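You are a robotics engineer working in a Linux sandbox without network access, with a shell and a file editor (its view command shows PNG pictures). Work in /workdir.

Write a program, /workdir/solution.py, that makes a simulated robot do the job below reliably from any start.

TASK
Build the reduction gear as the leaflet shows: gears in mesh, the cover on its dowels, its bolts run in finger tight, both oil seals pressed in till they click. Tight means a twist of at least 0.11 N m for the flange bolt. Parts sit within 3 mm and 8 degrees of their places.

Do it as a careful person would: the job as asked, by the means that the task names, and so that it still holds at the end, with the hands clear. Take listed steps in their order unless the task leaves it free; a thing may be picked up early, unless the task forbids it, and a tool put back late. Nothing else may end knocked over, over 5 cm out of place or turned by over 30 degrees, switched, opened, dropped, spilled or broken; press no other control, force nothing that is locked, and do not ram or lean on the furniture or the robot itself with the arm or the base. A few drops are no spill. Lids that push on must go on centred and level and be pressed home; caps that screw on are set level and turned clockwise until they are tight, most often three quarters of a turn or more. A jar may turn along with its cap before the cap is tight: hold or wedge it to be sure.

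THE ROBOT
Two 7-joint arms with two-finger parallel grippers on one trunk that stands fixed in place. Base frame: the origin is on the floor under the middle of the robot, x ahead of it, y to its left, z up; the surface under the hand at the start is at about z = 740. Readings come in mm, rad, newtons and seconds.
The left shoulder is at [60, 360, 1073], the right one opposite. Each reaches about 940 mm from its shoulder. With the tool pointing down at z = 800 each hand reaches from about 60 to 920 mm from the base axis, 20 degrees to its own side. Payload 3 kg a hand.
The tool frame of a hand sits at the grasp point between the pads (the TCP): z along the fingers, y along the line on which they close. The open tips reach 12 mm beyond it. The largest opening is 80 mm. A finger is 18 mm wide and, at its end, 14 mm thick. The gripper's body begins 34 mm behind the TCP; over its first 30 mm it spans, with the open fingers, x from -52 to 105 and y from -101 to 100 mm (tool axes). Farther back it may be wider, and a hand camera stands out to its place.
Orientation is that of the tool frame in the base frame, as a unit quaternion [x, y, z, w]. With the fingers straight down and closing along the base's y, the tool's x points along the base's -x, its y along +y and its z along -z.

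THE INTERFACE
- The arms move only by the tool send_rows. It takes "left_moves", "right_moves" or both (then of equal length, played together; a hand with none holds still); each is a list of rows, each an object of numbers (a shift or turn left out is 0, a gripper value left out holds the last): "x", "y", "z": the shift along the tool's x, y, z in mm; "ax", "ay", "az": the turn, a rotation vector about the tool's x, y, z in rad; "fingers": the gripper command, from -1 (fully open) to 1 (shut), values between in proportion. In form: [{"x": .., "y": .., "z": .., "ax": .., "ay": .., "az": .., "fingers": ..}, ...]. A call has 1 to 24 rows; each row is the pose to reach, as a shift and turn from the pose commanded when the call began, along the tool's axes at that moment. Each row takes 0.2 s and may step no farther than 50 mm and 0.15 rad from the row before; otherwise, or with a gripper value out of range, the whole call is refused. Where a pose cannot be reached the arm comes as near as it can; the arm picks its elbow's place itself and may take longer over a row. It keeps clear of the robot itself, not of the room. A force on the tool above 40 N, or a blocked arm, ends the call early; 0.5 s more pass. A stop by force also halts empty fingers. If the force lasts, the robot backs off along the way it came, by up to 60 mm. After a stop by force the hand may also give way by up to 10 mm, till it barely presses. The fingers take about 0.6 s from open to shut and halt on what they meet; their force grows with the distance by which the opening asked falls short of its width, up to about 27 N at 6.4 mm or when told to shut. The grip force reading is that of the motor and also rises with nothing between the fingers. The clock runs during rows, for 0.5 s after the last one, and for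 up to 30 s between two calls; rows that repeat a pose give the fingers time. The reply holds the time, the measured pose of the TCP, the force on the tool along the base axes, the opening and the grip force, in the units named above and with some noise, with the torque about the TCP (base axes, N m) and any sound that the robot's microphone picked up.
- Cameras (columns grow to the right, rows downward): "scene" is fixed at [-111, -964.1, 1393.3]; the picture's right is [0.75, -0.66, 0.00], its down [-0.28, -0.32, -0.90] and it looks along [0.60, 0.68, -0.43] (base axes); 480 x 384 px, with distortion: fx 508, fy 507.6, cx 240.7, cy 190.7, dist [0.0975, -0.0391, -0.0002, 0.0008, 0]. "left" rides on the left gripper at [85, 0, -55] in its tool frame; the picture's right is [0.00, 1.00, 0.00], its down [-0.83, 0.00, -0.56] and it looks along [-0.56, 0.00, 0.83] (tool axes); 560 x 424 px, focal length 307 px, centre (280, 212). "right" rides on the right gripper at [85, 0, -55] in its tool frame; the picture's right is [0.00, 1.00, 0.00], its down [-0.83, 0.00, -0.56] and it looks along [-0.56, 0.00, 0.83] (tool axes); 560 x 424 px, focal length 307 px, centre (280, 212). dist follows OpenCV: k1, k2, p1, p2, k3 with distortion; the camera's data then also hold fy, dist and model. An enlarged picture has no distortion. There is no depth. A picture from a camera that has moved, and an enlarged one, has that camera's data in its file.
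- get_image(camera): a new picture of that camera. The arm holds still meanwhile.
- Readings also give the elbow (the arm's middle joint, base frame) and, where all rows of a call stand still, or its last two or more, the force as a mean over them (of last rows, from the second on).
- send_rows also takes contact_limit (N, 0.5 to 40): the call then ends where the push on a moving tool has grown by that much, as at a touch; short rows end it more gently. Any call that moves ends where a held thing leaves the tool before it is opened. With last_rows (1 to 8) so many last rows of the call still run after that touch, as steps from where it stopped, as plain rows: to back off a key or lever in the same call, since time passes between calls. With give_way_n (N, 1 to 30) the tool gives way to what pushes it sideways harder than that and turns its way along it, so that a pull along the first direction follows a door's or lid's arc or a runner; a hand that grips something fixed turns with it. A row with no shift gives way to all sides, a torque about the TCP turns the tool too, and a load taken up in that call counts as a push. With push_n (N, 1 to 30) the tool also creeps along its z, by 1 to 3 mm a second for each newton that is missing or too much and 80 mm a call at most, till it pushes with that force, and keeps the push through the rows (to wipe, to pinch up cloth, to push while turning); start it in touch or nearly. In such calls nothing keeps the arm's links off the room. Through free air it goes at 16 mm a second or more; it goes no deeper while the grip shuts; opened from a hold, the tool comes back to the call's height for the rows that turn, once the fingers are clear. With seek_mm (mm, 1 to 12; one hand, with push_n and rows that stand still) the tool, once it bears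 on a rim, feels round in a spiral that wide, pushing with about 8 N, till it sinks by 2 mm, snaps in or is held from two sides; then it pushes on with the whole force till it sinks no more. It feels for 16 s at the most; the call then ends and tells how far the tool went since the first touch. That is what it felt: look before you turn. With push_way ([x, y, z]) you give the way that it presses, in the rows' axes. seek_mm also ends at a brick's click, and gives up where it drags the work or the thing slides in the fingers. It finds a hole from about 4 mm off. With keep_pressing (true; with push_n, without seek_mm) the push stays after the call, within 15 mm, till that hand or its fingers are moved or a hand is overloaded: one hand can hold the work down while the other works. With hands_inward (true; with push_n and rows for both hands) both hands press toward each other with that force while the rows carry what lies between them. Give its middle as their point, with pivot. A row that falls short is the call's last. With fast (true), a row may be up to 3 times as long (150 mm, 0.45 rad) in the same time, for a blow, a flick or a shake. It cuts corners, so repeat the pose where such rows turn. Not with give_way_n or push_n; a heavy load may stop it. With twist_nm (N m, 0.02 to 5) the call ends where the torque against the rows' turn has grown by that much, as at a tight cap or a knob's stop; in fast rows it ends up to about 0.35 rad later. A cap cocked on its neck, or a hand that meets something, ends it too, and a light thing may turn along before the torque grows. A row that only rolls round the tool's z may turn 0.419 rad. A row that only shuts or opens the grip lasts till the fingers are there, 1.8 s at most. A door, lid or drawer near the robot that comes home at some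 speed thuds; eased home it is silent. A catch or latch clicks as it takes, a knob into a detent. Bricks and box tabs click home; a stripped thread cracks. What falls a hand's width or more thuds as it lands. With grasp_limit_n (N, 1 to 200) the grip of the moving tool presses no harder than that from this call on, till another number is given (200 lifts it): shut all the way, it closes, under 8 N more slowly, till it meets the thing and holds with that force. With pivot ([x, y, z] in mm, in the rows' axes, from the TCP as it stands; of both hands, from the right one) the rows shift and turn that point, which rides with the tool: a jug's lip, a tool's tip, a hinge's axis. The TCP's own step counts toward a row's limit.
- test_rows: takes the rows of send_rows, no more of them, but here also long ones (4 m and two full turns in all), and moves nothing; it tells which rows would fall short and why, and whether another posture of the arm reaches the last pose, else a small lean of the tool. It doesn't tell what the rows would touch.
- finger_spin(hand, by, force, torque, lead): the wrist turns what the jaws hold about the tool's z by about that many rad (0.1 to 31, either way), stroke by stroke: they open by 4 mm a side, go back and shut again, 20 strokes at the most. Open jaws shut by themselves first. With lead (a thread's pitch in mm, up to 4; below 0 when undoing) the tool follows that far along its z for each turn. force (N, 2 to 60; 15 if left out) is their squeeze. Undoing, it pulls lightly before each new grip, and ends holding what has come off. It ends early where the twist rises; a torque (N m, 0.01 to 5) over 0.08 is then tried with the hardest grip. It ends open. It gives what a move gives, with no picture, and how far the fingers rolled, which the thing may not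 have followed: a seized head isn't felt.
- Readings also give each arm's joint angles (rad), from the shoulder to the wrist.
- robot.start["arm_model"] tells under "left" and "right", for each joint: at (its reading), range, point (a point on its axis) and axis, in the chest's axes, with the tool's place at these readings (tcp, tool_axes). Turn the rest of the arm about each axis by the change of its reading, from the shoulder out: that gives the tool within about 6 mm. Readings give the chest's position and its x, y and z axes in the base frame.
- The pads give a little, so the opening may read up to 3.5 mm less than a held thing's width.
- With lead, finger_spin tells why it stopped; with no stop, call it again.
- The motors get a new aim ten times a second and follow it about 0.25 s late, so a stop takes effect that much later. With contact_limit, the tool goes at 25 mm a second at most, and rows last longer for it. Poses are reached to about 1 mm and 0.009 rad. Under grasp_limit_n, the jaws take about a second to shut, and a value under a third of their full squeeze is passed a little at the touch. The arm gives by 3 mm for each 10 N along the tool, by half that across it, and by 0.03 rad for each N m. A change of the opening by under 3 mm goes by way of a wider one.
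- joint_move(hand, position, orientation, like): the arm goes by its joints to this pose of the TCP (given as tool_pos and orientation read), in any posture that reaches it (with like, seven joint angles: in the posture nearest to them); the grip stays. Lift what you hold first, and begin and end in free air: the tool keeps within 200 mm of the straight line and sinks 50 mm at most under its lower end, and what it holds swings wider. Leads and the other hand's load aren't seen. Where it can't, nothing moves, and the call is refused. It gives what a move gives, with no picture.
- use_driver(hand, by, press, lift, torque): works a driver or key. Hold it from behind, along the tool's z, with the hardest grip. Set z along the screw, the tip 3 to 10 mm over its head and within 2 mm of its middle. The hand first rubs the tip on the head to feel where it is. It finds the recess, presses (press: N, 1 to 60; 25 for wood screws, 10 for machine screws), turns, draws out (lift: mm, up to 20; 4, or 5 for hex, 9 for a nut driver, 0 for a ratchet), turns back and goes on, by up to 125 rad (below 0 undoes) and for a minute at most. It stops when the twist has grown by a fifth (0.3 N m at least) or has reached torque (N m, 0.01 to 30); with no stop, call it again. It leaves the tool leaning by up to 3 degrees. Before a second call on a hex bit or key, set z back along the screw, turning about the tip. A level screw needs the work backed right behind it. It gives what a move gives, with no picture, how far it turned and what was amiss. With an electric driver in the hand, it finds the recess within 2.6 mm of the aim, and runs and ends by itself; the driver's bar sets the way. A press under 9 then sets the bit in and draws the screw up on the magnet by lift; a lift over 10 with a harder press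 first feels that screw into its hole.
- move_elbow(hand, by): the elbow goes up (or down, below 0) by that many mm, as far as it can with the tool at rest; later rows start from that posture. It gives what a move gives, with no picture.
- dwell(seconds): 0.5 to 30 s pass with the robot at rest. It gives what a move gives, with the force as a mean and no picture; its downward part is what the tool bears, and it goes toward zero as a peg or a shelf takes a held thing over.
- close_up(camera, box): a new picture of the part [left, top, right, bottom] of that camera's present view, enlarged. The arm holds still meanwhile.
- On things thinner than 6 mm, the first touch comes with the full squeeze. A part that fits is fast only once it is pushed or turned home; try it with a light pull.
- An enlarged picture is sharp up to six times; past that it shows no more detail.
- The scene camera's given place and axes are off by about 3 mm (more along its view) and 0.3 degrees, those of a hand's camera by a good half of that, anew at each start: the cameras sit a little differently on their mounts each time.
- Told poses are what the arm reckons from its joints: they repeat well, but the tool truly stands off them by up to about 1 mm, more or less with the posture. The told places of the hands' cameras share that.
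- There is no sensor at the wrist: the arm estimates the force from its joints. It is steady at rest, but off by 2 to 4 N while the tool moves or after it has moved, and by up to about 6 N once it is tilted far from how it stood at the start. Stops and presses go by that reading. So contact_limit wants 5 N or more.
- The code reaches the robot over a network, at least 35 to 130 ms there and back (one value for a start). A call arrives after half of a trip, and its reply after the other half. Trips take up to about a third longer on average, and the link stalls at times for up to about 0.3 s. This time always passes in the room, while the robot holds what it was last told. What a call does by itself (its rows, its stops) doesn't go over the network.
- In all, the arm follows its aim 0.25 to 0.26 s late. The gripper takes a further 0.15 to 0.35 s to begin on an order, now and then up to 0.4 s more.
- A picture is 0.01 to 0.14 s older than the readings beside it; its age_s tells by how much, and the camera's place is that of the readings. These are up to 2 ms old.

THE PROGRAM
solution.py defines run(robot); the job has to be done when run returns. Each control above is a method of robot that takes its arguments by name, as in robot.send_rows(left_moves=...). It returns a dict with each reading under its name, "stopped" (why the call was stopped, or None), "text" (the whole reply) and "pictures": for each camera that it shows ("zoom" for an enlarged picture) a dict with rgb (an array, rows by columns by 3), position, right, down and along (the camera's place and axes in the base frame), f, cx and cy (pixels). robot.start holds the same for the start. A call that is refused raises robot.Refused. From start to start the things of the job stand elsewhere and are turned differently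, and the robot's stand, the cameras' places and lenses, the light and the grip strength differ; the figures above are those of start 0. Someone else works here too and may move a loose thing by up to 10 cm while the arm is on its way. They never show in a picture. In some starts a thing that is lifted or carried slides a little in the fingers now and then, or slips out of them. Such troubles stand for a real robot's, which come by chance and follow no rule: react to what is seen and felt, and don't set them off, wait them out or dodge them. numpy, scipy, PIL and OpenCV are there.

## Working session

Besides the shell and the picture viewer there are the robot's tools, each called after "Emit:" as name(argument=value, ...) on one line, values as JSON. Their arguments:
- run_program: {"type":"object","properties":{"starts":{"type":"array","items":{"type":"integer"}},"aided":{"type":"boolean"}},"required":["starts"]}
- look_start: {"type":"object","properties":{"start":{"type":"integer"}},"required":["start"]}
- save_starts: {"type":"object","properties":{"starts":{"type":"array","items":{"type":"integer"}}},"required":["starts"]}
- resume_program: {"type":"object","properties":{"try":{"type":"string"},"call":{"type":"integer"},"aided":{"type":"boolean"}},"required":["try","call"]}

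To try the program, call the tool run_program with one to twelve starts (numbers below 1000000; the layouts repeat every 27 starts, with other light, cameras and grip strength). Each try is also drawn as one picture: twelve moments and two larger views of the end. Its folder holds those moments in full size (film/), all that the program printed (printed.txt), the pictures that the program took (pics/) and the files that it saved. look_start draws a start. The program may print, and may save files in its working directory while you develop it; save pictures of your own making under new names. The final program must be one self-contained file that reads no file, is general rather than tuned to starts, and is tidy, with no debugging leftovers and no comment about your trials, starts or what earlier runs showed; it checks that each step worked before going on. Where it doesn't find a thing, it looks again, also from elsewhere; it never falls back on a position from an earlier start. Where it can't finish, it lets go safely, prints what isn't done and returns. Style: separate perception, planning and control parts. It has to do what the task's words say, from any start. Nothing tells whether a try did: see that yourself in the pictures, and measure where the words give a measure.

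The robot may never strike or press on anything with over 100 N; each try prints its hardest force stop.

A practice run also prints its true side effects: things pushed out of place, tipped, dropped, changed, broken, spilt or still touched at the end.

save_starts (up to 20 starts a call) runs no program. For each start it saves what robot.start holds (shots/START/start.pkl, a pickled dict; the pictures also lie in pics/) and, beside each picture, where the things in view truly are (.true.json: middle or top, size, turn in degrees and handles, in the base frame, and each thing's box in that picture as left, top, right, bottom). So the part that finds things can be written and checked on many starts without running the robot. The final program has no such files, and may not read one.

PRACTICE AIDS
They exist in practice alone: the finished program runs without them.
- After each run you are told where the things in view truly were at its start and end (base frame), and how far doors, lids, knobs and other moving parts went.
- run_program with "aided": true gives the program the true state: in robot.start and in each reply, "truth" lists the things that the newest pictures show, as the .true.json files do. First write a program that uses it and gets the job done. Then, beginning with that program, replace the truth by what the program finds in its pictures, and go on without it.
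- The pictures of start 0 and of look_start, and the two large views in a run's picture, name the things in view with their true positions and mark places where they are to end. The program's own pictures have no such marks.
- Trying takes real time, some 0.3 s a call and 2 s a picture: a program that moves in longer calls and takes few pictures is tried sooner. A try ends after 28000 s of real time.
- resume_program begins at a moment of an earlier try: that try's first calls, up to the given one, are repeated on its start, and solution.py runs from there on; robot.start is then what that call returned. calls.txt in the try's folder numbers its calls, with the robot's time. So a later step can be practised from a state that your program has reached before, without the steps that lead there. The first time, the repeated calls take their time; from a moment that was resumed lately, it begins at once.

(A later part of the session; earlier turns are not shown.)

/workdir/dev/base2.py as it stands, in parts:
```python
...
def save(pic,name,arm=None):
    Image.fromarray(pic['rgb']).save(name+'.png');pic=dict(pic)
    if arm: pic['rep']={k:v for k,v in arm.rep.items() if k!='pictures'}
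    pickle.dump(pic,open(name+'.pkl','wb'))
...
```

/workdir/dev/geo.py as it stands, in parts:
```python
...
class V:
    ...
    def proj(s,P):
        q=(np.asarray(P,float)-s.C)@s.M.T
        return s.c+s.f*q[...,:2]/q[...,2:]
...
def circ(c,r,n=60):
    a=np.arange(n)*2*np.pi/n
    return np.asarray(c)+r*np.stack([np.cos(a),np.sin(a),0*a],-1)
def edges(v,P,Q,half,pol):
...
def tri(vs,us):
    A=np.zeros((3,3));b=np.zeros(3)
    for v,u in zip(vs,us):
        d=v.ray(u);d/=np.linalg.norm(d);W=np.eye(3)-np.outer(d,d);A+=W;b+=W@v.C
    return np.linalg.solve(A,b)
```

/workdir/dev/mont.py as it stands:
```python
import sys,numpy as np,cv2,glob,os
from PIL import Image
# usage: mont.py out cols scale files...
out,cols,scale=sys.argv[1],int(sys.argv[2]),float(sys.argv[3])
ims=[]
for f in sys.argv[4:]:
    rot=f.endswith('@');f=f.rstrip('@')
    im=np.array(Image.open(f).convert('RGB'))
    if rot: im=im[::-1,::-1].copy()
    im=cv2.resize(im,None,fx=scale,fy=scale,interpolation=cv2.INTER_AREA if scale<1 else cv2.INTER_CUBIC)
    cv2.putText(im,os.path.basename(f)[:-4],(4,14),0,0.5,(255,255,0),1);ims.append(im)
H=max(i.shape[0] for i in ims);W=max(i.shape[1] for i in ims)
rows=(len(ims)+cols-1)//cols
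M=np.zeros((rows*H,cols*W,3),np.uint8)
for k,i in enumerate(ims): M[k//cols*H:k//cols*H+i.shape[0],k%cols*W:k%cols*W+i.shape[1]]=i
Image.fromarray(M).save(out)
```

Emit:
run_program(starts=[0,1,2])

```text
start 0: the program ran to its end; ended at 101 s after 116 calls; force stops 0; side effects: none; picture: runs/008_start0/film.png
truly, at the start (base frame, mm): shaft bearing middle [620.0, 62.0, 745.0], turned -61.0 degrees; shaft bearing middle [682.0, 181.0, 745.0], turned -107.0 degrees; shaft bearing middle [765.0, 180.0, 745.0], turned -81.0 degrees; shaft bearing middle [700.0, 246.0, 745.0], turned -123.0 degrees; shaft bearing middle [587.0, 311.0, 745.0], turned -123.0 degrees; shaft bearing middle [625.0, 213.0, 745.0], turned -109.0 degrees; long pinion shaft middle [826.0, 296.0, 788.0], turned -86.0 degrees; short pinion shaft middle [835.0, 173.0, 771.0], turned -86.0 degrees; output shaft middle [830.0, 235.0, 788.0], turned -86.0 degrees; large gear middle [680.0, 426.0, 747.0], turned -55.0 degrees; large gear middle [858.0, 432.0, 747.0], turned -112.0 degrees; spacer sleeve middle [868.0, -373.0, 747.0], turned -71.0 degrees; gear cover middle [828.0, -247.0, 776.0], turned -88.0 degrees; dowel pin middle [683.0, -183.0, 758.0], turned -85.0 degrees; dowel pin middle [687.0, -226.0, 758.0], turned -85.0 degrees; flange bolt middle [729.0, -294.0, 779.0], turned -119.0 degrees
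truly, at the end (base frame, mm): shaft bearing middle [620.0, 62.0, 745.0], turned -61.0 degrees; shaft bearing middle [682.0, 181.0, 745.0], turned -107.0 degrees; shaft bearing middle [765.0, 180.0, 745.0], turned -81.0 degrees; shaft bearing middle [700.0, 246.0, 745.0], turned -123.0 degrees; shaft bearing middle [587.0, 311.0, 745.0], turned -123.0 degrees; shaft bearing middle [625.0, 213.0, 745.0], turned -109.0 degrees; long pinion shaft middle [826.0, 296.0, 788.0], turned -86.0 degrees; short pinion shaft middle [835.0, 173.0, 771.0], turned -86.0 degrees; output shaft middle [830.0, 235.0, 788.0], turned -86.0 degrees; large gear middle [680.0, 426.0, 747.0], turned -55.0 degrees; large gear middle [858.0, 432.0, 747.0], turned -112.0 degrees; spacer sleeve middle [868.0, -373.0, 747.0], turned -71.0 degrees; gear cover middle [828.0, -247.0, 776.0], turned -88.0 degrees; dowel pin middle [683.0, -183.0, 758.0], turned -85.0 degrees; dowel pin middle [687.0, -226.0, 758.0], turned -85.0 degrees; flange bolt middle [729.0, -294.0, 779.0], turned -119.0 degrees
81 -0.3  -0.52  6.   -6.   -2.  ] [-0.51 -0.2  -0.62  6.   -6.   -2.  ]
   [ 0.49  0.8   0.58 -2.    2.   -2.  ] [ 0.09  0.1   0.48 -0.    2.    8.  ]
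right 180 -15 [735.1   -0.   863.79] [0.489, 0.815, 0.021, 1.459, -0.23, 0.648, 0.672] [-1.3 -0.4 -1.4]
   [-0.3  -0.5   0.71 -0.78  7.14 -5.95] [-0.5  -0.3  -0.09  1.2   3.17 -6.21]
   [-0.2  -0.2  -0.09 -1.72 -1.06  2.24] [-0.1   0.   -0.49 -1.72 -1.06  2.24]
right 135 0 [770.77 -19.23 874.6 ] [0.321, 1.07, 0.241, 0.915, -0.225, 1.183, -0.251] [-0.8  0.7 -1.6]
   [ 0.83  0.13 -0.3   4.01  5.99 -4.95] [ 1.03  0.33 -0.2   4.77  4.14 -2.34]
   [-0.57  0.13 -0.4  -2.93 -3.38 -2.34] [ 0.33 -0.77 -0.1  -3.38  2.93  7.67]
right 90 0 [790.  -27.2 874.6] [0.298, 1.201, 0.33, 0.689, -0.318, 1.286, -1.059] [ 0.5  0.9 -1.3]
   [-0.3   0.4   0.1   4.24  4.24 -5.66] [-0.3   0.5   0.6   5.66  2.83 -2.83]
   [ 0.4  -0.2   1.   -1.41 -1.41 -2.83] [-0.3   0.6  -0.2  -1.41 -1.41 -2.83]
right 45 10 [795.36  -5.36 877.64] [0.393, 1.278, 0.3, 0.543, -0.469, 1.311, -1.759] [-0.9  0.5  0.1]
   [ 0.04 -1.34 -0.34 -5.26  1.13 -0.6 ] [-0.06 -0.34 -0.54 -4.73 -1.51  5.78]
   [ 0.14 -0.44 -0.34  6.31  7.26 -4.07] [ 0.54  0.06  1.26 -2.89 -2.27  5.94]
right 0 15 [787.65  -0.   877.87] [0.216, 1.016, 0.422, 1.122, -0.613, 0.881, -2.382] [-0.8 -0.9 -0.7]
   [-1.65  0.9  -0.67  0.78  1.06 -5.95] [-0.55  0.3  -0.67 -1.2   3.04 -6.21]
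   [ 0.55 -0.3  -0.37  1.46 -5.15  4.23] [-0.55  0.4   0.43  0.52  1.06 -3.97]
right -30 15 [787.96  -1.18 877.87] [0.073, 1.052, 0.604, 1.164, -0.653, 0.833, -2.93] [ 1.1  0.6 -0.5]
   [-0.16 -0.12 -0.67  1.56 -3.98 -0.39] [ 0.14 -0.32 -0.27  0.74 -4.03  5.87]
   [-0.06 -0.32  0.73 -2.85  5.33 -1.49] [-0.06 -0.02 -0.57 -2.34  3.42 -1.42]
right -45 20 [776.15 -13.85 848.13] [-0.056, 1.061, 0.675, 1.335, -0.696, 0.635, -3.182] [0.  0.3 0.4]
   [-0.45  0.25 -0.13  7.56 -4.52 -0.67] [-0.45  0.35 -0.13  9.06 -3.64  1.47]
   [ 0.35 -0.25 -0.33 -1.22 -3.9  -2.21] [-0.05  0.05 -0.13 -0.79  5.34 -1.04]
right -30 30 [762.51 -15.87 873.38] [0.003, 0.89, 0.503, 1.55, -0.803, 0.337, -2.717] [ 0.4  0.1 -0.4]
   [-0.01 -0.53  0.02 -1.11 -0.22  4.23] [-0.31  0.07  0.82  0.03 -1.72  2.  ]
   [-0.31  0.27 -0.18  0.03 -1.72  2.  ] [ 0.69 -0.43 -0.28  0.03 -1.72  2.  ]
right -30 30 [767.49 -13.   953.19] [-0.059, 0.784, 0.611, 1.552, -0.719, 0.466, -2.794] [-0.9 -0.4  0.3]
   [-0.79  0.3  -0.29 -7.94 -0.12 -2.13] [-0.69  0.6   0.21 -6.57  2.24 -1.77]
   [-0.19  0.1   0.11  5.89  7.71 -5.5 ] [ 0.11 -0.2   0.11  0.03 -1.72  2.  ]

start 1: the program ran to its end; ended at 96 s after 116 calls; force stops 0; side effects: none; picture: runs/008_start1/film.png
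truly, at the start (base frame, mm): shaft bearing middle [621.0, 152.0, 745.0], turned -70.0 degrees; shaft bearing middle [727.0, 171.0, 745.0], turned -79.0 degrees; shaft bearing middle [570.0, 205.0, 745.0], turned -95.0 degrees; shaft bearing middle [705.0, 247.0, 745.0], turned -88.0 degrees; shaft bearing middle [631.0, 303.0, 745.0], turned -59.0 degrees; shaft bearing middle [704.0, 328.0, 745.0], turned -84.0 degrees; long pinion shaft middle [791.0, 318.0, 788.0], turned -81.0 degrees; short pinion shaft middle [810.0, 196.0, 771.0], turned -81.0 degrees; output shaft middle [801.0, 257.0, 788.0], turned -81.0 degrees; large gear middle [709.0, 403.0, 747.0], turned -84.0 degrees; large gear middle [929.0, 427.0, 747.0], turned -88.0 degrees; spacer sleeve middle [706.0, -260.0, 747.0], turned -70.0 degrees; gear cover middle [869.0, -271.0, 776.0], turned -94.0 degrees; dowel pin middle [627.0, -69.0, 758.0], turned -83.0 degrees; dowel pin middle [632.0, -113.0, 758.0], turned -83.0 degrees; flange bolt middle [724.0, -323.0, 779.0], turned -84.0 degrees
truly, at the end (base frame, mm): shaft bearing middle [621.0, 152.0, 745.0], turned -70.0 degrees; shaft bearing middle [727.0, 171.0, 745.0], turned -79.0 degrees; shaft bearing middle [570.0, 205.0, 745.0], turned -95.0 degrees; shaft bearing middle [705.0, 247.0, 745.0], turned -88.0 degrees; shaft bearing middle [631.0, 303.0, 745.0], turned -59.0 degrees; shaft bearing middle [704.0, 328.0, 745.0], turned -84.0 degrees; long pinion shaft middle [791.0, 318.0, 788.0], turned -81.0 degrees; short pinion shaft middle [810.0, 196.0, 771.0], turned -81.0 degrees; output shaft middle [801.0, 257.0, 788.0], turned -81.0 degrees; large gear middle [709.0, 403.0, 747.0], turned -84.0 degrees; large gear middle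 [929.0, 427.0, 747.0], turned -88.0 degrees; spacer sleeve middle [706.0, -260.0, 747.0], turned -70.0 degrees; gear cover middle [869.0, -271.0, 776.0], turned -94.0 degrees; flange bolt middle [724.0, -323.0, 779.0], turned -84.0 degrees; flange bolt middle [729.0, -371.0, 779.0], turned -84.0 degrees; flange bolt middle [734.0, -418.0, 779.0], turned -84.0 degrees
[-0.81  0.   -0.62  2.   -6.   -4.  ] [-0.91  0.2  -0.22  2.   -2.   -4.  ]
   [ 0.19 -0.4  -0.72  2.   -2.   -4.  ] [ 0.49  0.5   0.38 -4.    6.    4.  ]
right 180 -15 [735.1   -0.   863.79] [0.48, 0.812, 0.031, 1.459, -0.251, 0.653, 0.679] [-2.6  1.9 -1.5]
   [-0.9  -0.2   0.71  0.52  3.17  3.96] [-0.8  -0.4   0.51  0.52  1.19  3.96]
   [ 0.9   0.   -0.39  1.46 -3.04 -4.23] [-0.5  -0.2  -0.09  1.72 -3.04 -2.24]
right 135 0 [770.77 -19.23 874.6 ] [0.316, 1.07, 0.253, 0.92, -0.241, 1.18, -0.25] [-2.   1.  -2.2]
   [ 0.23  0.53  0.3  -1.53  3.7  -3.11] [0.33 0.43 0.3  0.32 4.46 1.36]
   [-0.07 -0.87 -0.3  -2.17 -5.23  1.36] [-0.57  0.73 -0.8   0.32  4.46  1.36]
right 90 0 [790.  -27.2 874.6] [0.291, 1.19, 0.34, 0.712, -0.333, 1.274, -1.056] [-1.4  0.9 -2. ]
   [ 0.4  -0.9   0.5  -1.41 -4.24 -1.41] [ 0.2  -0.5   0.4  -1.41 -1.41  2.83]
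   [ 0.2   0.1   0.3  -1.41 -1.41  2.83] [-0.3   0.5   0.3   5.65  2.83 -7.07]
right 45 10 [795.36  -5.36 877.64] [0.379, 1.257, 0.318, 0.59, -0.487, 1.285, -1.756] [-1.6  0.5  0.6]
   [-0.06  0.26 -0.84 -0.27 -3.09 -2.79] [ 0.04  0.06 -0.44  2.26 -6.43  1.91]
   [-0.16 -0.64  0.26 -5.73  5.51  1.21] [ 0.54  0.66 -0.14  3.1  -0.17 -2.49]
right 0 15 [787.65  -0.   877.87] [0.209, 1.025, 0.438, 1.114, -0.625, 0.892, -2.382] [-0.9  2.  -1.7]
   [-0.05 -0.9   0.33  3.71  1.06  2.51] [-0.05 -0.5   0.43  3.44  1.06  4.49]
   [-0.45  0.2  -0.17 -1.46 -3.17 -4.23] [-0.35  0.2  -0.07 -1.46 -3.17 -4.23]
right -30 15 [787.96  -1.18 877.87] [0.082, 1.051, 0.59, 1.154, -0.627, 0.838, -2.943] [-2.8  0.1 -1.1]
   [ 0.24 -0.22  0.23 -0.55 10.33  2.71] [ 0.34 -0.42  0.23 -0.87  8.36  9.04]
   [ 0.04  0.48 -0.17 -1.83  1.5  -1.36] [ 0.34  0.28  0.33  4.62 -0.97  1.96]
right -45 20 [776.15 -13.85 848.13] [-0.065, 1.066, 0.686, 1.335, -0.714, 0.641, -3.173] [-4.9  0.2 -0.7]
   [-0.55  1.15  0.27 -5.92 -1.58 -5.7 ] [-0.45 -0.35  0.17 -3.02 -2.78 -7.06]
   [ 0.25  0.35  0.07  5.42 -5.14  0.83] [ 0.35 -1.35  0.07 -3.81  6.22  1.08]
right -30 30 [762.51 -15.87 873.38] [-0.003, 0.892, 0.515, 1.548, -0.827, 0.344, -2.707] [-3.5  1.4 -1.6]
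   [-0.21  0.37 -1.08 -3.71 -0.99 -1.  ] [-0.11  0.37 -0.98 -0.84 -2.49 -2.23]
   [-0.11  0.17  0.12 -0.84 -2.49 -2.23] [-0.11  0.07  0.02 -0.84 -2.49 -2.23]
right -30 30 [767.49 -13.   953.19] [-0.068, 0.791, 0.625, 1.55, -0.742, 0.471, -2.784] [-2.4  1.4 -1.5]
   [ 0.71 -0.9  -0.09  1.03  4.75 -0.27] [ 0.71 -0.7  -0.59  1.03  4.75 -0.27]
   [-0.09 -0.4   0.41  5.35  2.05  9.96] [-0.19 -0.   -0.29 -0.84 -2.49 -2.23]

start 2: the program ran to its end; ended at 95 s after 116 calls; force stops 0; side effects: none; picture: runs/008_start2/film.png
truly, at the start (base frame, mm): shaft bearing middle [671.0, 158.0, 745.0], turned -70.0 degrees; shaft bearing middle [650.0, 100.0, 745.0], turned -79.0 degrees; shaft bearing middle [594.0, 199.0, 745.0], turned -95.0 degrees; shaft bearing middle [669.0, 250.0, 745.0], turned -98.0 degrees; shaft bearing middle [615.0, 285.0, 745.0], turned -100.0 degrees; shaft bearing middle [688.0, 316.0, 745.0], turned -85.0 degrees; long pinion shaft middle [798.0, 313.0, 788.0], turned -69.0 degrees; short pinion shaft middle [842.0, 197.0, 771.0], turned -69.0 degrees; output shaft middle [820.0, 255.0, 788.0], turned -69.0 degrees; large gear middle [682.0, 397.0, 747.0], turned -107.0 degrees; large gear middle [797.0, 398.0, 747.0], turned -94.0 degrees; spacer sleeve middle [827.0, -424.0, 747.0], turned -87.0 degrees; gear cover middle [842.0, -253.0, 776.0], turned -83.0 degrees; dowel pin middle [671.0, -176.0, 758.0], turned -125.0 degrees; dowel pin middle [646.0, -212.0, 758.0], turned -125.0 degrees; flange bolt middle [690.0, -326.0, 779.0], turned -97.0 degrees
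truly, at the end (base frame, mm): shaft bearing middle [671.0, 158.0, 745.0], turned -70.0 degrees; shaft bearing middle [650.0, 100.0, 745.0], turned -79.0 degrees; shaft bearing middle [594.0, 199.0, 745.0], turned -95.0 degrees; shaft bearing middle [669.0, 250.0, 745.0], turned -98.0 degrees; shaft bearing middle [615.0, 285.0, 745.0], turned -100.0 degrees; shaft bearing middle [688.0, 316.0, 745.0], turned -85.0 degrees; long pinion shaft middle [798.0, 313.0, 788.0], turned -69.0 degrees; short pinion shaft middle [842.0, 197.0, 771.0], turned -69.0 degrees; output shaft middle [820.0, 255.0, 788.0], turned -69.0 degrees; large gear middle [682.0, 397.0, 747.0], turned -107.0 degrees; large gear middle [797.0, 398.0, 747.0], turned -94.0 degrees; gear cover middle [842.0, -253.0, 776.0], turned -83.0 degrees; dowel pin middle [671.0, -176.0, 758.0], turned -125.0 degrees; dowel pin middle [646.0, -212.0, 758.0], turned -125.0 degrees; flange bolt middle [690.0, -326.0, 779.0], turned -97.0 degrees; oil seal middle [582.0, -175.0, 745.0], turned -122.0 degrees
1   0.18 -4.   -8.    0.  ] [-1.61  0.2  -0.12 -4.   -6.    0.  ]
   [ 0.39  0.2   0.18  8.   -2.    0.  ] [ 0.39  0.   -0.02 -0.    2.    0.  ]
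right 180 -15 [735.1   -0.   863.79] [0.504, 0.817, 0.003, 1.449, -0.216, 0.667, 0.661] [-0.9  1.2  0.5]
   [-0.2  -0.5  -0.39 -3.7   1.19  2.5 ] [-0.5   0.8   0.01 -3.71 -1.06  2.51]
   [-0.1  -0.5  -0.09 -3.71 -1.06  2.51] [-0.3   0.    0.11  7.93  5.15 -1.04]
right 135 0 [770.77 -19.23 874.6 ] [0.33, 1.061, 0.223, 0.93, -0.22, 1.166, -0.255] [0.9 2.1 0.5]
   [ 0.23 -0.47 -0.4  -1.08 -2.61 -4.95] [ 0.13  0.13 -0.4  -2.93 -3.38 -7.57]
   [ 0.13  0.13  1.1  -1.08 -2.61  1.36] [ 0.43 -0.17 -0.5   6.31  0.45  1.36]
right 90 0 [790.  -27.2 874.6] [0.302, 1.196, 0.318, 0.696, -0.307, 1.279, -1.063] [-0.2  0.   0.8]
   [-0.1  -0.1   0.2  -2.83 -0.   -2.83] [-0.1  -0.2  -0.2  -2.83 -0.    2.83]
   [-0.1  -0.2  -0.1  -2.83 -0.    2.83] [ 0.2   0.3   0.4   1.41 -1.41 -5.66]
right 45 10 [795.36  -5.36 877.64] [0.374, 1.232, 0.302, 0.635, -0.469, 1.258, -1.747] [-2.1 -0.6  0.9]
   [ 0.04  0.46  0.16 -2.82  2.14  1.47] [ 0.04  0.46  0.36 -2.66  2.21 -0.37]
   [-0.26 -0.24  0.16 -1.89  4.05 -0.31] [ 0.34 -0.14 -1.04  7.3  -4.34  4.21]
right 0 15 [787.65  -0.   877.87] [0.218, 1.019, 0.421, 1.115, -0.602, 0.885, -2.381] [-0.5  1.4  2.8]
   [-0.25  0.3   0.33 -2.92 -0.93 -8.46] [-0.25  0.2   0.33 -1.46  1.06 -4.23]
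   [ 0.15 -0.7   0.13 -1.46 -1.19 -4.22] [ 0.05  0.    0.23  1.2  -5.15  6.21]
right -30 15 [787.96  -1.18 877.87] [0.093, 1.044, 0.571, 1.161, -0.614, 0.822, -2.944] [1.1 1.8 0.8]
   [-0.56  0.58 -0.77 -0.69  5.78 -3.15] [-0.56  0.58 -0.67  0.98  6.36 -0.99]
   [ 0.04 -0.52  0.53  0.16 -6.41 -0.57] [ 0.64 -0.12 -0.57 -0.43  3.93 -1.17]
right -45 20 [776.15 -13.85 848.13] [-0.037, 1.045, 0.642, 1.34, -0.66, 0.625, -3.192] [-0.2  1.9  1.3]
   [-1.05  0.85 -0.03 -4.11  3.7  -3.5 ] [-0.75  0.55  0.27 -2.31  2.58  1.35]
   [ 0.55  0.35  0.17  0.58 -5.02  2.63] [-0.35 -0.45  0.07 -3.06  4.4   1.21]
right -30 30 [762.51 -15.87 873.38] [0.042, 0.871, 0.454, 1.559, -0.766, 0.318, -2.721] [-1.1  1.1 -0.2]
   [ 0.09 -0.13  0.32  4.39 -5.35 -2.83] [ 0.19 -0.13  0.32  4.39 -5.35 -2.83]
   [-0.11  0.07 -0.58  4.89  2.98 -5.23] [ -0.01  -0.43   0.42 -10.07   1.65   3.83]
right -30 30 [767.49 -13.   953.19] [-0.037, 0.773, 0.579, 1.557, -0.679, 0.449, -2.817] [-0.6  4.2  0.1]
   [ 0.11 -0.6  -0.39  2.39 -1.35  0.63] [ 0.11  0.1  -0.19  1.89  0.51  0.5 ]
   [ 0.11 -0.   -0.19  1.89  0.51  0.5 ] [ 0.11 -0.   -0.19  1.89  0.51  0.5 ]
```

```bash
cd /workdir; ls runs; d=$(ls -d runs/* | tail -1); cd $d; head -36 printed.txt | cut -c1-250; python3 ../../dev/mont.py ../../dev/b.png 6 0.5 left_*.png right_0[5-9].png
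```

```text
002_start1
003_start0
004_start0
005_start0
006_start0
007_start0
008_start0
008_start1
008_start2
left 180 0 [762.8   0.  874.6] [0.417, 1.068, 0.11, 0.904, -0.105, 1.175, 0.51] [-1.   0.4  0.7]
   [-0.6 -0.   1.  -2.   4.   2. ] [-0.3  0.1  0.2  0.   0.   2. ]
   [-0.3  0.1  0.2  0.   0.   2. ] [ 0.3 -0.4 -1.   0.   2.   2. ]
left 180 0 [712.31   0.   949.12] [0.417, 0.752, 0.126, 1.272, -0.096, 1.124, 0.55] [ 0.4 -0.9 -0.1]
   [ 0.29 -0.1   1.08  0.   -2.   -8.  ] [ 0.39  0.    0.58  0.    0.   -8.  ]
   [0.39 0.   0.58 0.   0.   2.  ] [-0.71 -0.7  -0.52  0.    2.    2.  ]
left 180 -15 [735.1    0.   863.79] [0.485, 0.812, 0.024, 1.463, -0.236, 0.646, 0.674] [-1.2 -0.2  0.8]
   [-0.3   0.4   0.21  3.71 -1.06 -2.51] [-0.3   0.4   0.11  3.71 -3.04 -2.51]
   [ 1.1   0.1  -0.19 -5.95  1.19  0.78] [-0.5  -0.1   0.01  3.71 -3.04 -2.51]
left 135 0 [770.77  19.23 874.6 ] [0.319, 1.059, 0.244, 0.937, -0.236, 1.164, -0.253] [-0.1 -0.5  1.5]
   [ 0.13 -0.33  0.1  -0.77 -1.85  6.8 ] [ 0.33 -0.23 -0.2  -2.61 -1.08  2.34]
   [0.13 0.47 0.7  5.23 2.16 0.49] [-0.57 -0.13 -0.1  -2.61 -1.08  0.49]
left 90 0 [790.   27.2 874.6] [0.284, 1.173, 0.335, 0.745, -0.326, 1.251, -1.056] [ 0.1 -1.3  1. ]
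   [ 0.6   0.2  -0.6   2.83  0.    1.41] [ 0.5  -0.   -0.6   4.24  1.41 -2.83]
   [-0.4  -0.7   0.3   4.24  1.41 -2.83] [-0.2   0.4  -0.2  -8.48 -2.83  7.07]
left 45 10 [795.36   5.36 877.64] [0.375, 1.243, 0.311, 0.614, -0.48, 1.272, -1.749] [-0.3 -0.7 -0.7]
   [ 0.84 -0.26  0.06  2.43  2.12  2.98] [0.74 0.04 0.26 2.66 2.21 0.37]
   [-0.76  0.34 -0.24  2.66  2.21  0.37] [ 0.34  0.34  0.26 -4.55 -0.91 -2.11]
left 0 15 [787.65  -0.   877.87] [0.209, 1.019, 0.431, 1.122, -0.614, 0.881, -2.384] [-0.7 -0.2  2.1]
   [ 0.25 -0.9   0.63 -1.46 -0.93 -4.23] [ 0.05 -1.    0.33 -1.2  -1.19 -6.21]
   [ 0.05  0.1  -0.47  3.44 -5.15  4.49] [-0.35  0.5   0.13 -4.49 -1.19  3.44]
left -30 15 [787.96   1.18 877.87] [0.082, 1.042, 0.579, 1.173, -0.623, 0.817, -2.937] [-1.1 -0.3  0.1]
   [ 0.44 -0.08  0.13  0.55 -2.4   3.14] [ 0.34 -0.28  0.13  1.12 -2.51 -1.21]
   [ 0.44 -0.28  0.23  1.12 -2.51 -1.21] [-0.36  0.62 -0.87 -2.32  6.75 -3.61]
left -45 20 [776.15  13.85 848.13] [-0.04, 1.049, 0.649, 1.339, -0.668, 0.632, -3.187] [-0.5 -0.3  0.6]
   [-0.05 -0.05  0.77 -0.32  0.74  9.13] [-0.25 -0.45  0.47  1.95 -0.2   6.87]
   [ 0.85  0.05 -0.73  3.37  0.01 -1.16] [-0.75  0.45  0.37  3.37  0.01 -1.16]
left -30 30 [762.51  15.87 873.38] [0.026, 0.878, 0.473, 1.557, -0.773, 0.326, -2.738] [-2.  -0.1  1.1]
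   [ 0.69  0.53 -0.38 -4.76 -0.99  0.73] [ 0.69  0.23  0.42 -7.12 -2.35  0.1 ]
   [-0.31 -0.77  0.32  2.97  6.01 -5.2 ] [-0.41  0.63 -0.78  4.07 -3.62  5.1 ]
left -30 30 [767.49  13.   953.19] [-0.04, 0.771, 0.583, 1.56, -0.693, 0.445, -2.8] [-1.3  0.7  1. ]
   [ 0.61  0.1  -0.39 -6.63 -2.22 -1.77] [ 0.61  0.    0.01 -6.12 -0.35 -1.63]
   [ 0.51  0.    0.01  4.57 -1.75  5.23] [-0.69 -0.2   0.51 -1.76  5.01 -4.46]
right 180 0 [762.8  -0.  874.6] [0.426, 1.063, 0.091, 0.909, -0.084, 1.175, 0.503] [-2.6  1.9  1. ]
   [-0.5  0.4 -0.1  2.   6.   0. ] [-0.4  0.7 -0.3 -0.   2.   0. ]
   [ 0.6 -0.5 -0.1 -0.   2.   0. ] [ 0.6 -0.4 -0.1 -0.   2.   0. ]
```

View /workdir/dev/b.png

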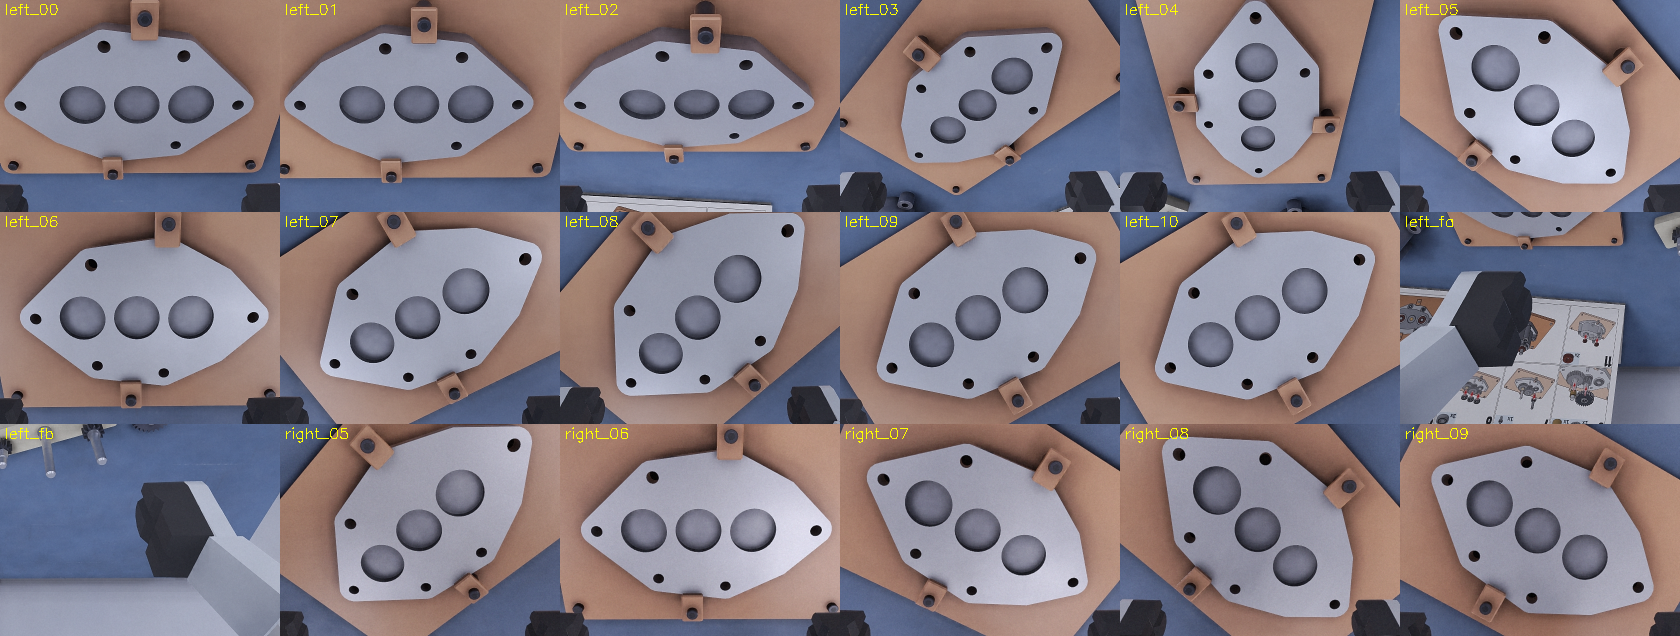

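```bash
cd /workdir && cat > dev/m_cal.py <<'E'
import sys;sys.path.insert(0,'dev')
from geo import *
np.set_printoptions(precision=2,suppress=True,linewidth=160)
G0=np.array([[0,71.6,4.],[0,-82.5,4],[37.5,30,4],[-37.5,30,4],[-44,-20,4],[0,38.4,16.1],[0,0,16.1],[0,-38.4,16.1]])
def cam(v,dl):
    w=V.__new__(V);w.__dict__=dict(v.__dict__);w.C=v.C+dl[:3]@v.M;w.M=Rot.from_rotvec(dl[3:]/1000).as_matrix()@v.M;return w
def rings(b,G):
    R=Rot.from_euler('z',b[3]/1000).as_matrix()
    return [circ([g[0],g[1],0],g[2],40)@R.T+b[:3] for g in G]
for st in (0,1,2):
  for h in ('left','right'):
    vs=[V(f'runs/008_start{st}/{h}_{k:02d}.pkl') for k in range(11)]
    n=len(vs)
    def un(x):
        G=G0.copy();G[:,2]+=np.r_[[x[10]]*5,[x[11]]*3];G[:5,:2]+=x[12:22].reshape(5,2);G[5,1]+=x[22];G[7,1]-=x[22]
        return x[:4],x[4:10],G,x[23:].reshape(n,6)
    x=np.r_[790,0,764,0,np.zeros(19+6*n)]
    for half in [22,10,4,2]:
        b,dl,G,dv=un(x);obs=[]
        for i,v in enumerate(vs):
            w=cam(v,dl+dv[i]);o=[edges(w,P,np.roll(P,-1,0)-np.roll(P,1,0)+P,half,1) for P in rings(b,G)]
            obs.append([np.concatenate([a[k] for a in o]) for k in range(3)])
        def res(x):
            b,dl,G,dv=un(x);P=np.concatenate(rings(b,G));out=[]
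            for i,(e,nn,ok) in enumerate(obs):
                r=((cam(vs[i],dl+dv[i]).proj(P)-e)*nn).sum(1)[ok];s=max(.3,half/8);out.append(np.sign(r)*np.sqrt(2*np.log1p((r/s)**2))*(.5 if half<5 else .2))
            out+=[dl/[1.7,1.7,1.7,3,3,3],(dv/[.2,.2,.2,.5,.5,.5]).ravel(),x[10:23]/(.3 if half<5 else .01)]
            return np.concatenate(out)
        s=least_squares(res,x,x_scale='jac',max_nfev=12);x=s.x
    b,dl,G,dv=un(x)
    print(st,h,'base',b,'mount',dl,'dv rms',dv.std(0));print('    G',x[10:23])
    if st==0: print(dv)
E
python3 dev/m_cal.py
```

```text
0 left base [789.52   0.12 764.38   2.39] mount [-0.91 -1.57  0.8  -0.11 -0.92  3.06] dv rms [0.11 0.13 0.14 0.3  0.14 0.3 ]
    G [-0.1  -0.08 -0.01 -0.04 -0.01  0.15  0.01  0.01 -0.07  0.02 -0.07 -0.03 -0.09]
[[-0.05 -0.07  0.02  0.1   0.14  0.46]
 [-0.06  0.06 -0.05  0.34  0.12  0.47]
 [ 0.05 -0.01 -0.01  0.28 -0.16  0.39]
 [-0.02  0.17 -0.3   0.51 -0.15 -0.03]
 [-0.01  0.11 -0.09  0.19  0.02 -0.35]
 [-0.14 -0.17 -0.09 -0.21  0.17 -0.21]
 [ 0.26 -0.07  0.03 -0.26 -0.24 -0.45]
 [-0.09  0.03  0.12 -0.29  0.1  -0.19]
 [ 0.05  0.11  0.28 -0.17 -0.05  0.09]
 [ 0.09  0.1   0.05  0.03 -0.14 -0.13]
 [-0.09 -0.29  0.07 -0.52  0.17  0.05]]
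0 right base [788.81   1.38 764.     4.65] mount [-1.01 -0.2  -0.12 -0.43 -1.48  3.71] dv rms [0.1  0.13 0.19 0.38 0.19 0.33]
    G [ 0.01 -0.02 -0.01 -0.05 -0.01  0.2   0.02  0.01 -0.04  0.03 -0.03 -0.01 -0.1 ]
[[ 0.19  0.1  -0.36  0.37  0.08  0.65]
 [-0.22  0.16 -0.18  0.52  0.46  0.1 ]
 [-0.07  0.17 -0.21  0.75 -0.21  0.17]
 [ 0.06 -0.15 -0.02 -0.32 -0.01  0.4 ]
 [-0.02  0.12  0.22 -0.3   0.03  0.09]
 [ 0.02 -0.05 -0.11 -0.39  0.03 -0.25]
 [ 0.06 -0.12 -0.03 -0.35 -0.25 -0.49]
 [-0.09 -0.25  0.22 -0.29 -0.   -0.44]
 [ 0.07  0.07  0.09  0.16 -0.26 -0.24]
 [ 0.03 -0.    0.25 -0.05 -0.02  0.16]
 [-0.05 -0.04  0.14 -0.11  0.11 -0.04]]
1 left base [790.23   0.09 765.32   8.36] mount [-1.34 -0.06  1.17  3.92 -5.   11.33] dv rms [0.18 0.1  0.21 0.4  0.3  0.7 ]
    G [-0.12 -0.11 -0.02 -0.13 -0.03  0.31 -0.   -0.03 -0.01 -0.02  0.01  0.03 -0.15]
1 right base [789.92  -0.36 763.08  -0.05] mount [-0.44  0.49 -0.5   2.11  2.18 -2.45] dv rms [0.15 0.23 0.26 0.29 0.22 0.28]
    G [-0.08 -0.11 -0.01 -0.27 -0.01  0.38 -0.09 -0.06  0.06 -0.05  0.07  0.05 -0.21]
2 left base [789.8   -0.16 764.12  -0.06] mount [ 1.65  0.28  0.41 -1.98 -1.18 -1.98] dv rms [0.15 0.15 0.12 0.19 0.26 0.65]
    G [ 0.03 -0.02 -0.01 -0.14 -0.02  0.26 -0.03 -0.02  0.   -0.01  0.    0.   -0.14]
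2 right base [790.1    0.41 763.31   0.87] mount [ 0.44 -0.61  2.14  1.52 -2.1   1.25] dv rms [0.14 0.19 0.19 0.35 0.2  0.22]
    G [ 0.   -0.02 -0.01 -0.03 -0.01  0.14  0.03  0.04 -0.04  0.04 -0.05 -0.01 -0.09]
```

```bash
cd /workdir && cat > dev/m_side.py <<'E'
import sys;sys.path.insert(0,'dev')
from geo import *
def cam(v,dl):
    dl=np.array(dl);w=V.__new__(V);w.__dict__=dict(v.__dict__);w.C=v.C+dl[:3]@v.M;w.M=Rot.from_rotvec(dl[3:]/1000).as_matrix()@v.M;return w
ML=[-0.91,-1.57,0.8,-0.11,-0.92,3.06];MR=[-1.01,-0.2,-0.12,-0.43,-1.48,3.71]
def over(f,m,c,circles,sc=1.5,crop=None):
    v=cam(V(f),m);im=cv2.resize(v.rgb,None,fx=sc,fy=sc,interpolation=cv2.INTER_CUBIC)
    im=np.clip(255*(im/255.)**.7,0,255).astype(np.uint8)
    for r,z in circles:
        u=(v.proj(circ([c[0],c[1],c[2]+z],r,48))+.5)*sc-.5
        for p in u: cv2.circle(im,tuple(np.round(p*16).astype(int)),14,(255,255,0),-1,cv2.LINE_AA,4)
    im=im[::-1,::-1]
    return im[:,crop[0]:crop[1]] if crop else im
if __name__=='__main__':
    d='runs/005_start0/'
    a=[over(d+'long2.pkl',ML,[825.5,296.4,744.3],[(8,10),(8,43),(13.7,27),(13.7,39),(6,43)],crop=(200,620)),
    over(d+'out2.pkl',ML,[829.9,234.6,744.3],[(10,10),(10,12),(8.1,22),(6,24)],crop=(220,640)),
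    over(d+'short.pkl',ML,[834.4,172.8,744.3],[(13.7,12),(13.7,24),(10,27),(8.1,39),(6,42),(6,51.5),(4.5,53)],crop=(200,620)),
    over(d+'gear_side.pkl',ML,[679.8,426.1,740.3],[(27.7,0),(27.7,12),(11,12),(11,15),(8.3,15)],crop=(100,740))]
    Image.fromarray(np.hstack(a)).save('dev/a.png')
E
python3 dev/m_side.py
```

```text
(no output)
```

View /workdir/dev/a.png

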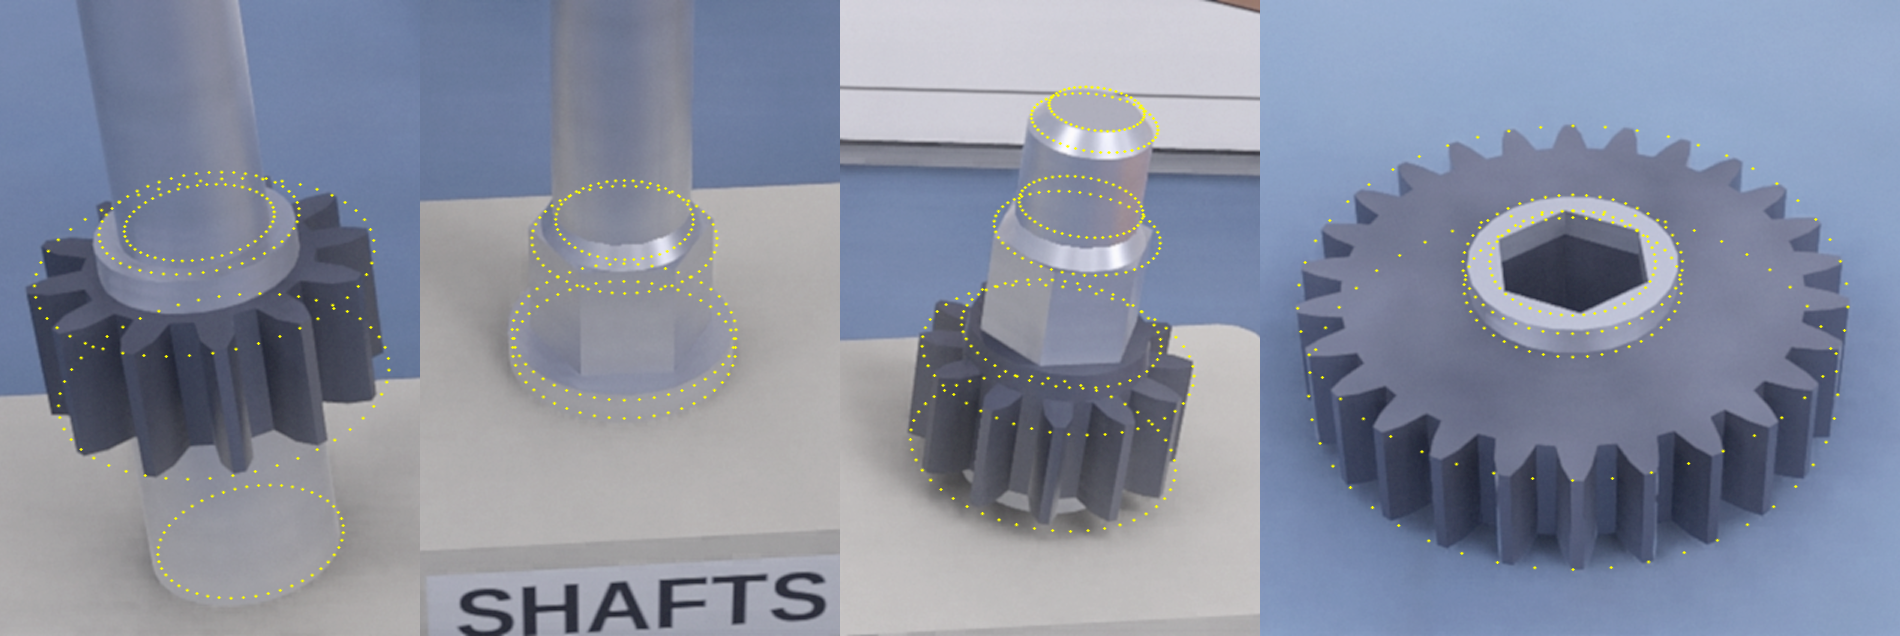

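```bash
cd /workdir && cat > dev/m_mount.py <<'E'
import sys;sys.path.insert(0,'dev')
from geo import *
np.set_printoptions(precision=2,suppress=True,linewidth=160)
a=np.radians(34.12);N=np.array([[0,1,0],[-np.cos(a),0,-np.sin(a)],[-np.sin(a),0,np.cos(a)]])
for st in (0,1,2):
  for h in ('left','right'):
    o=[]
    for k in range(11):
        p=pickle.load(open(f'runs/008_start{st}/{h}_{k:02d}.pkl','rb'));v=V(p);R=Rot.from_quat(p['rep'][h+'_orientation']).as_matrix()
        o.append(np.r_[N@((v.C-p['rep'][h+'_tool_pos'])@R-[85,0,-55]),Rot.from_matrix(v.M@R@N.T).as_rotvec()*1000])
    print(st,h,np.mean(o,0),np.std(o,0))
E
python3 dev/m_mount.py
cat > dev/m_side2.py <<'E'
import sys;sys.path.insert(0,'dev')
from m_side import *
d='runs/006_start0/'
vs=[cam(V(d+f'cover{i}.pkl'),MR) for i in range(4)]
def m(k,x,y): return np.array([559-(x-448*k)/.8,423-(y-339)/.8])
pts={'plug':[(207,469),(670,462),(1102,483),(1550,459)],'A':[(117,492),(626,425),(1042,564),(1462,490)],'C':[(296,484),(721,545),(1155,446),(1637,486)],
'DL':[(64,549),None,(1003,670),(1401,574)],'DN':[(257,624),(612,611),(1203,574),(1602,633)],'NL':[(137,576),(564,482),(1131,610),(1476,550)],'FL':[(143,436),(702,416),(992,513),(1490,464)],'R':[(393,491),(786,640),(1205,401),(1733,497)]}
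for k,p in pts.items(): print(k,tri([v for v,q in zip(vs,p) if q],[m(i,*q) for i,q in enumerate(p) if q]).round(1))
E
python3 dev/m_side2.py
```

```text
0 left [-0.03 -0.05 -0.04  1.85  0.37 -0.71] [0.32 0.16 0.27 1.45 0.96 0.57]
0 right [-0.02 -0.08  0.28  1.81  0.01 -0.56] [0.51 0.51 0.53 0.9  0.86 1.22]
1 left [-0.06 -0.15 -0.09  1.42 -0.19  0.26] [0.15 0.16 0.16 1.33 1.2  0.7 ]
1 right [-0.07 -0.14  0.14  1.96 -0.32  1.19] [0.43 0.26 0.29 1.16 0.58 1.21]
2 left [ 0.12 -0.15 -0.01  2.14  0.06 -0.74] [0.19 0.22 0.18 0.65 0.82 0.73]
2 right [ 0.06 -0.41  0.45  1.61  0.65 -0.16] [0.48 0.47 0.29 0.64 0.56 0.93]
plug [ 830.  -239.9  812.5]
A [ 828.4 -201.2  798.7]
C [ 832.  -278.3  798.8]
DL [ 826.9 -168.2  752.4]
DN [ 786.7 -262.   753.7]
NL [ 791.  -211.9  792.1]
FL [ 866.1 -208.3  791.8]
R [ 833.9 -322.3  791.8]
```

```bash
cd /workdir && cat > dev/m_side3.py <<'E'
import sys;sys.path.insert(0,'dev')
from m_side import *
d='runs/006_start0/'
def ov(f,m,c,yaw,circles,sc=1.5,box=None):
    v=cam(V(f),m);im=cv2.resize(v.rgb,None,fx=sc,fy=sc,interpolation=cv2.INTER_CUBIC)
    im=np.clip(255*(im/255.)**.7,0,255).astype(np.uint8);R=Rot.from_euler('z',yaw,degrees=True).as_matrix()
    for x,y,r,z in circles:
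        u=(v.proj(circ([x,y,z],r,int(12+r*1.5))@R.T+c)+.5)*sc-.5
        for p in u: cv2.circle(im,tuple(np.round(p*16).astype(int)),14,(255,255,0),-1,cv2.LINE_AA,4)
    im=im[::-1,::-1]
    return im[box[1]:box[3],box[0]:box[2]] if box else im
cov=[(0,0,13,72),(0,0,13,54),(0,0,5.5,72.3)]+[(0,y,r,z) for y in (38.3,-38.3) for r,z in [(16.5,58.5),(12,58.7),(7,52),(16.5,54)]]+[(x,y,r,52) for x,y in [(37.5,30),(-37.5,30),(0,-82.3)] for r in (4.5,8.5)]+[(x,y,r,13) for x,y in [(-44,-20),(0,71.5)] for r in (4.3,8.5)]+[(0,38.3,25,54),(0,0,35,54),(0,-38.3,35,54)]
a=[ov(d+f'cover{i}.pkl',MR,[830.2,-239.8,740.1],2.7,cov,1.7,(60,120,940,700)) for i in (0,3)]
b=[ov(d+'sleeve.pkl',MR,[867.8,-372.6,740],0,[(0,0,9,0),(0,0,9,15),(0,0,6.3,15)],2,(350,250,700,650)),
ov(d+'dowels.pkl',MR,[683.3,-182.6,744],0,[(0,0,4,8),(0,0,4,26.5),(0,0,2.7,28)],2,(80,200,400,600)),
ov(d+'bolts.pkl',MR,[729,-294,744],0,[(0,0,8.5,58),(0,0,8.5,60),(0,0,7.5,70),(0,0,3.5,30)],2,(50,80,400,480)),
ov('runs/005_start0/bear_side.pkl',ML,[587.3,311,740.3],0,[(0,0,16,1),(0,0,16,9),(0,0,15,10),(0,0,13,9.5),(0,0,9,9.5),(0,0,7,10),(0,0,6.2,9)],1.6,(100,80,840,480))]
Image.fromarray(np.vstack([np.hstack(a),np.hstack(b)])).save('dev/a.png')
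E
python3 dev/m_side3.py
```

```text
(no output)
```

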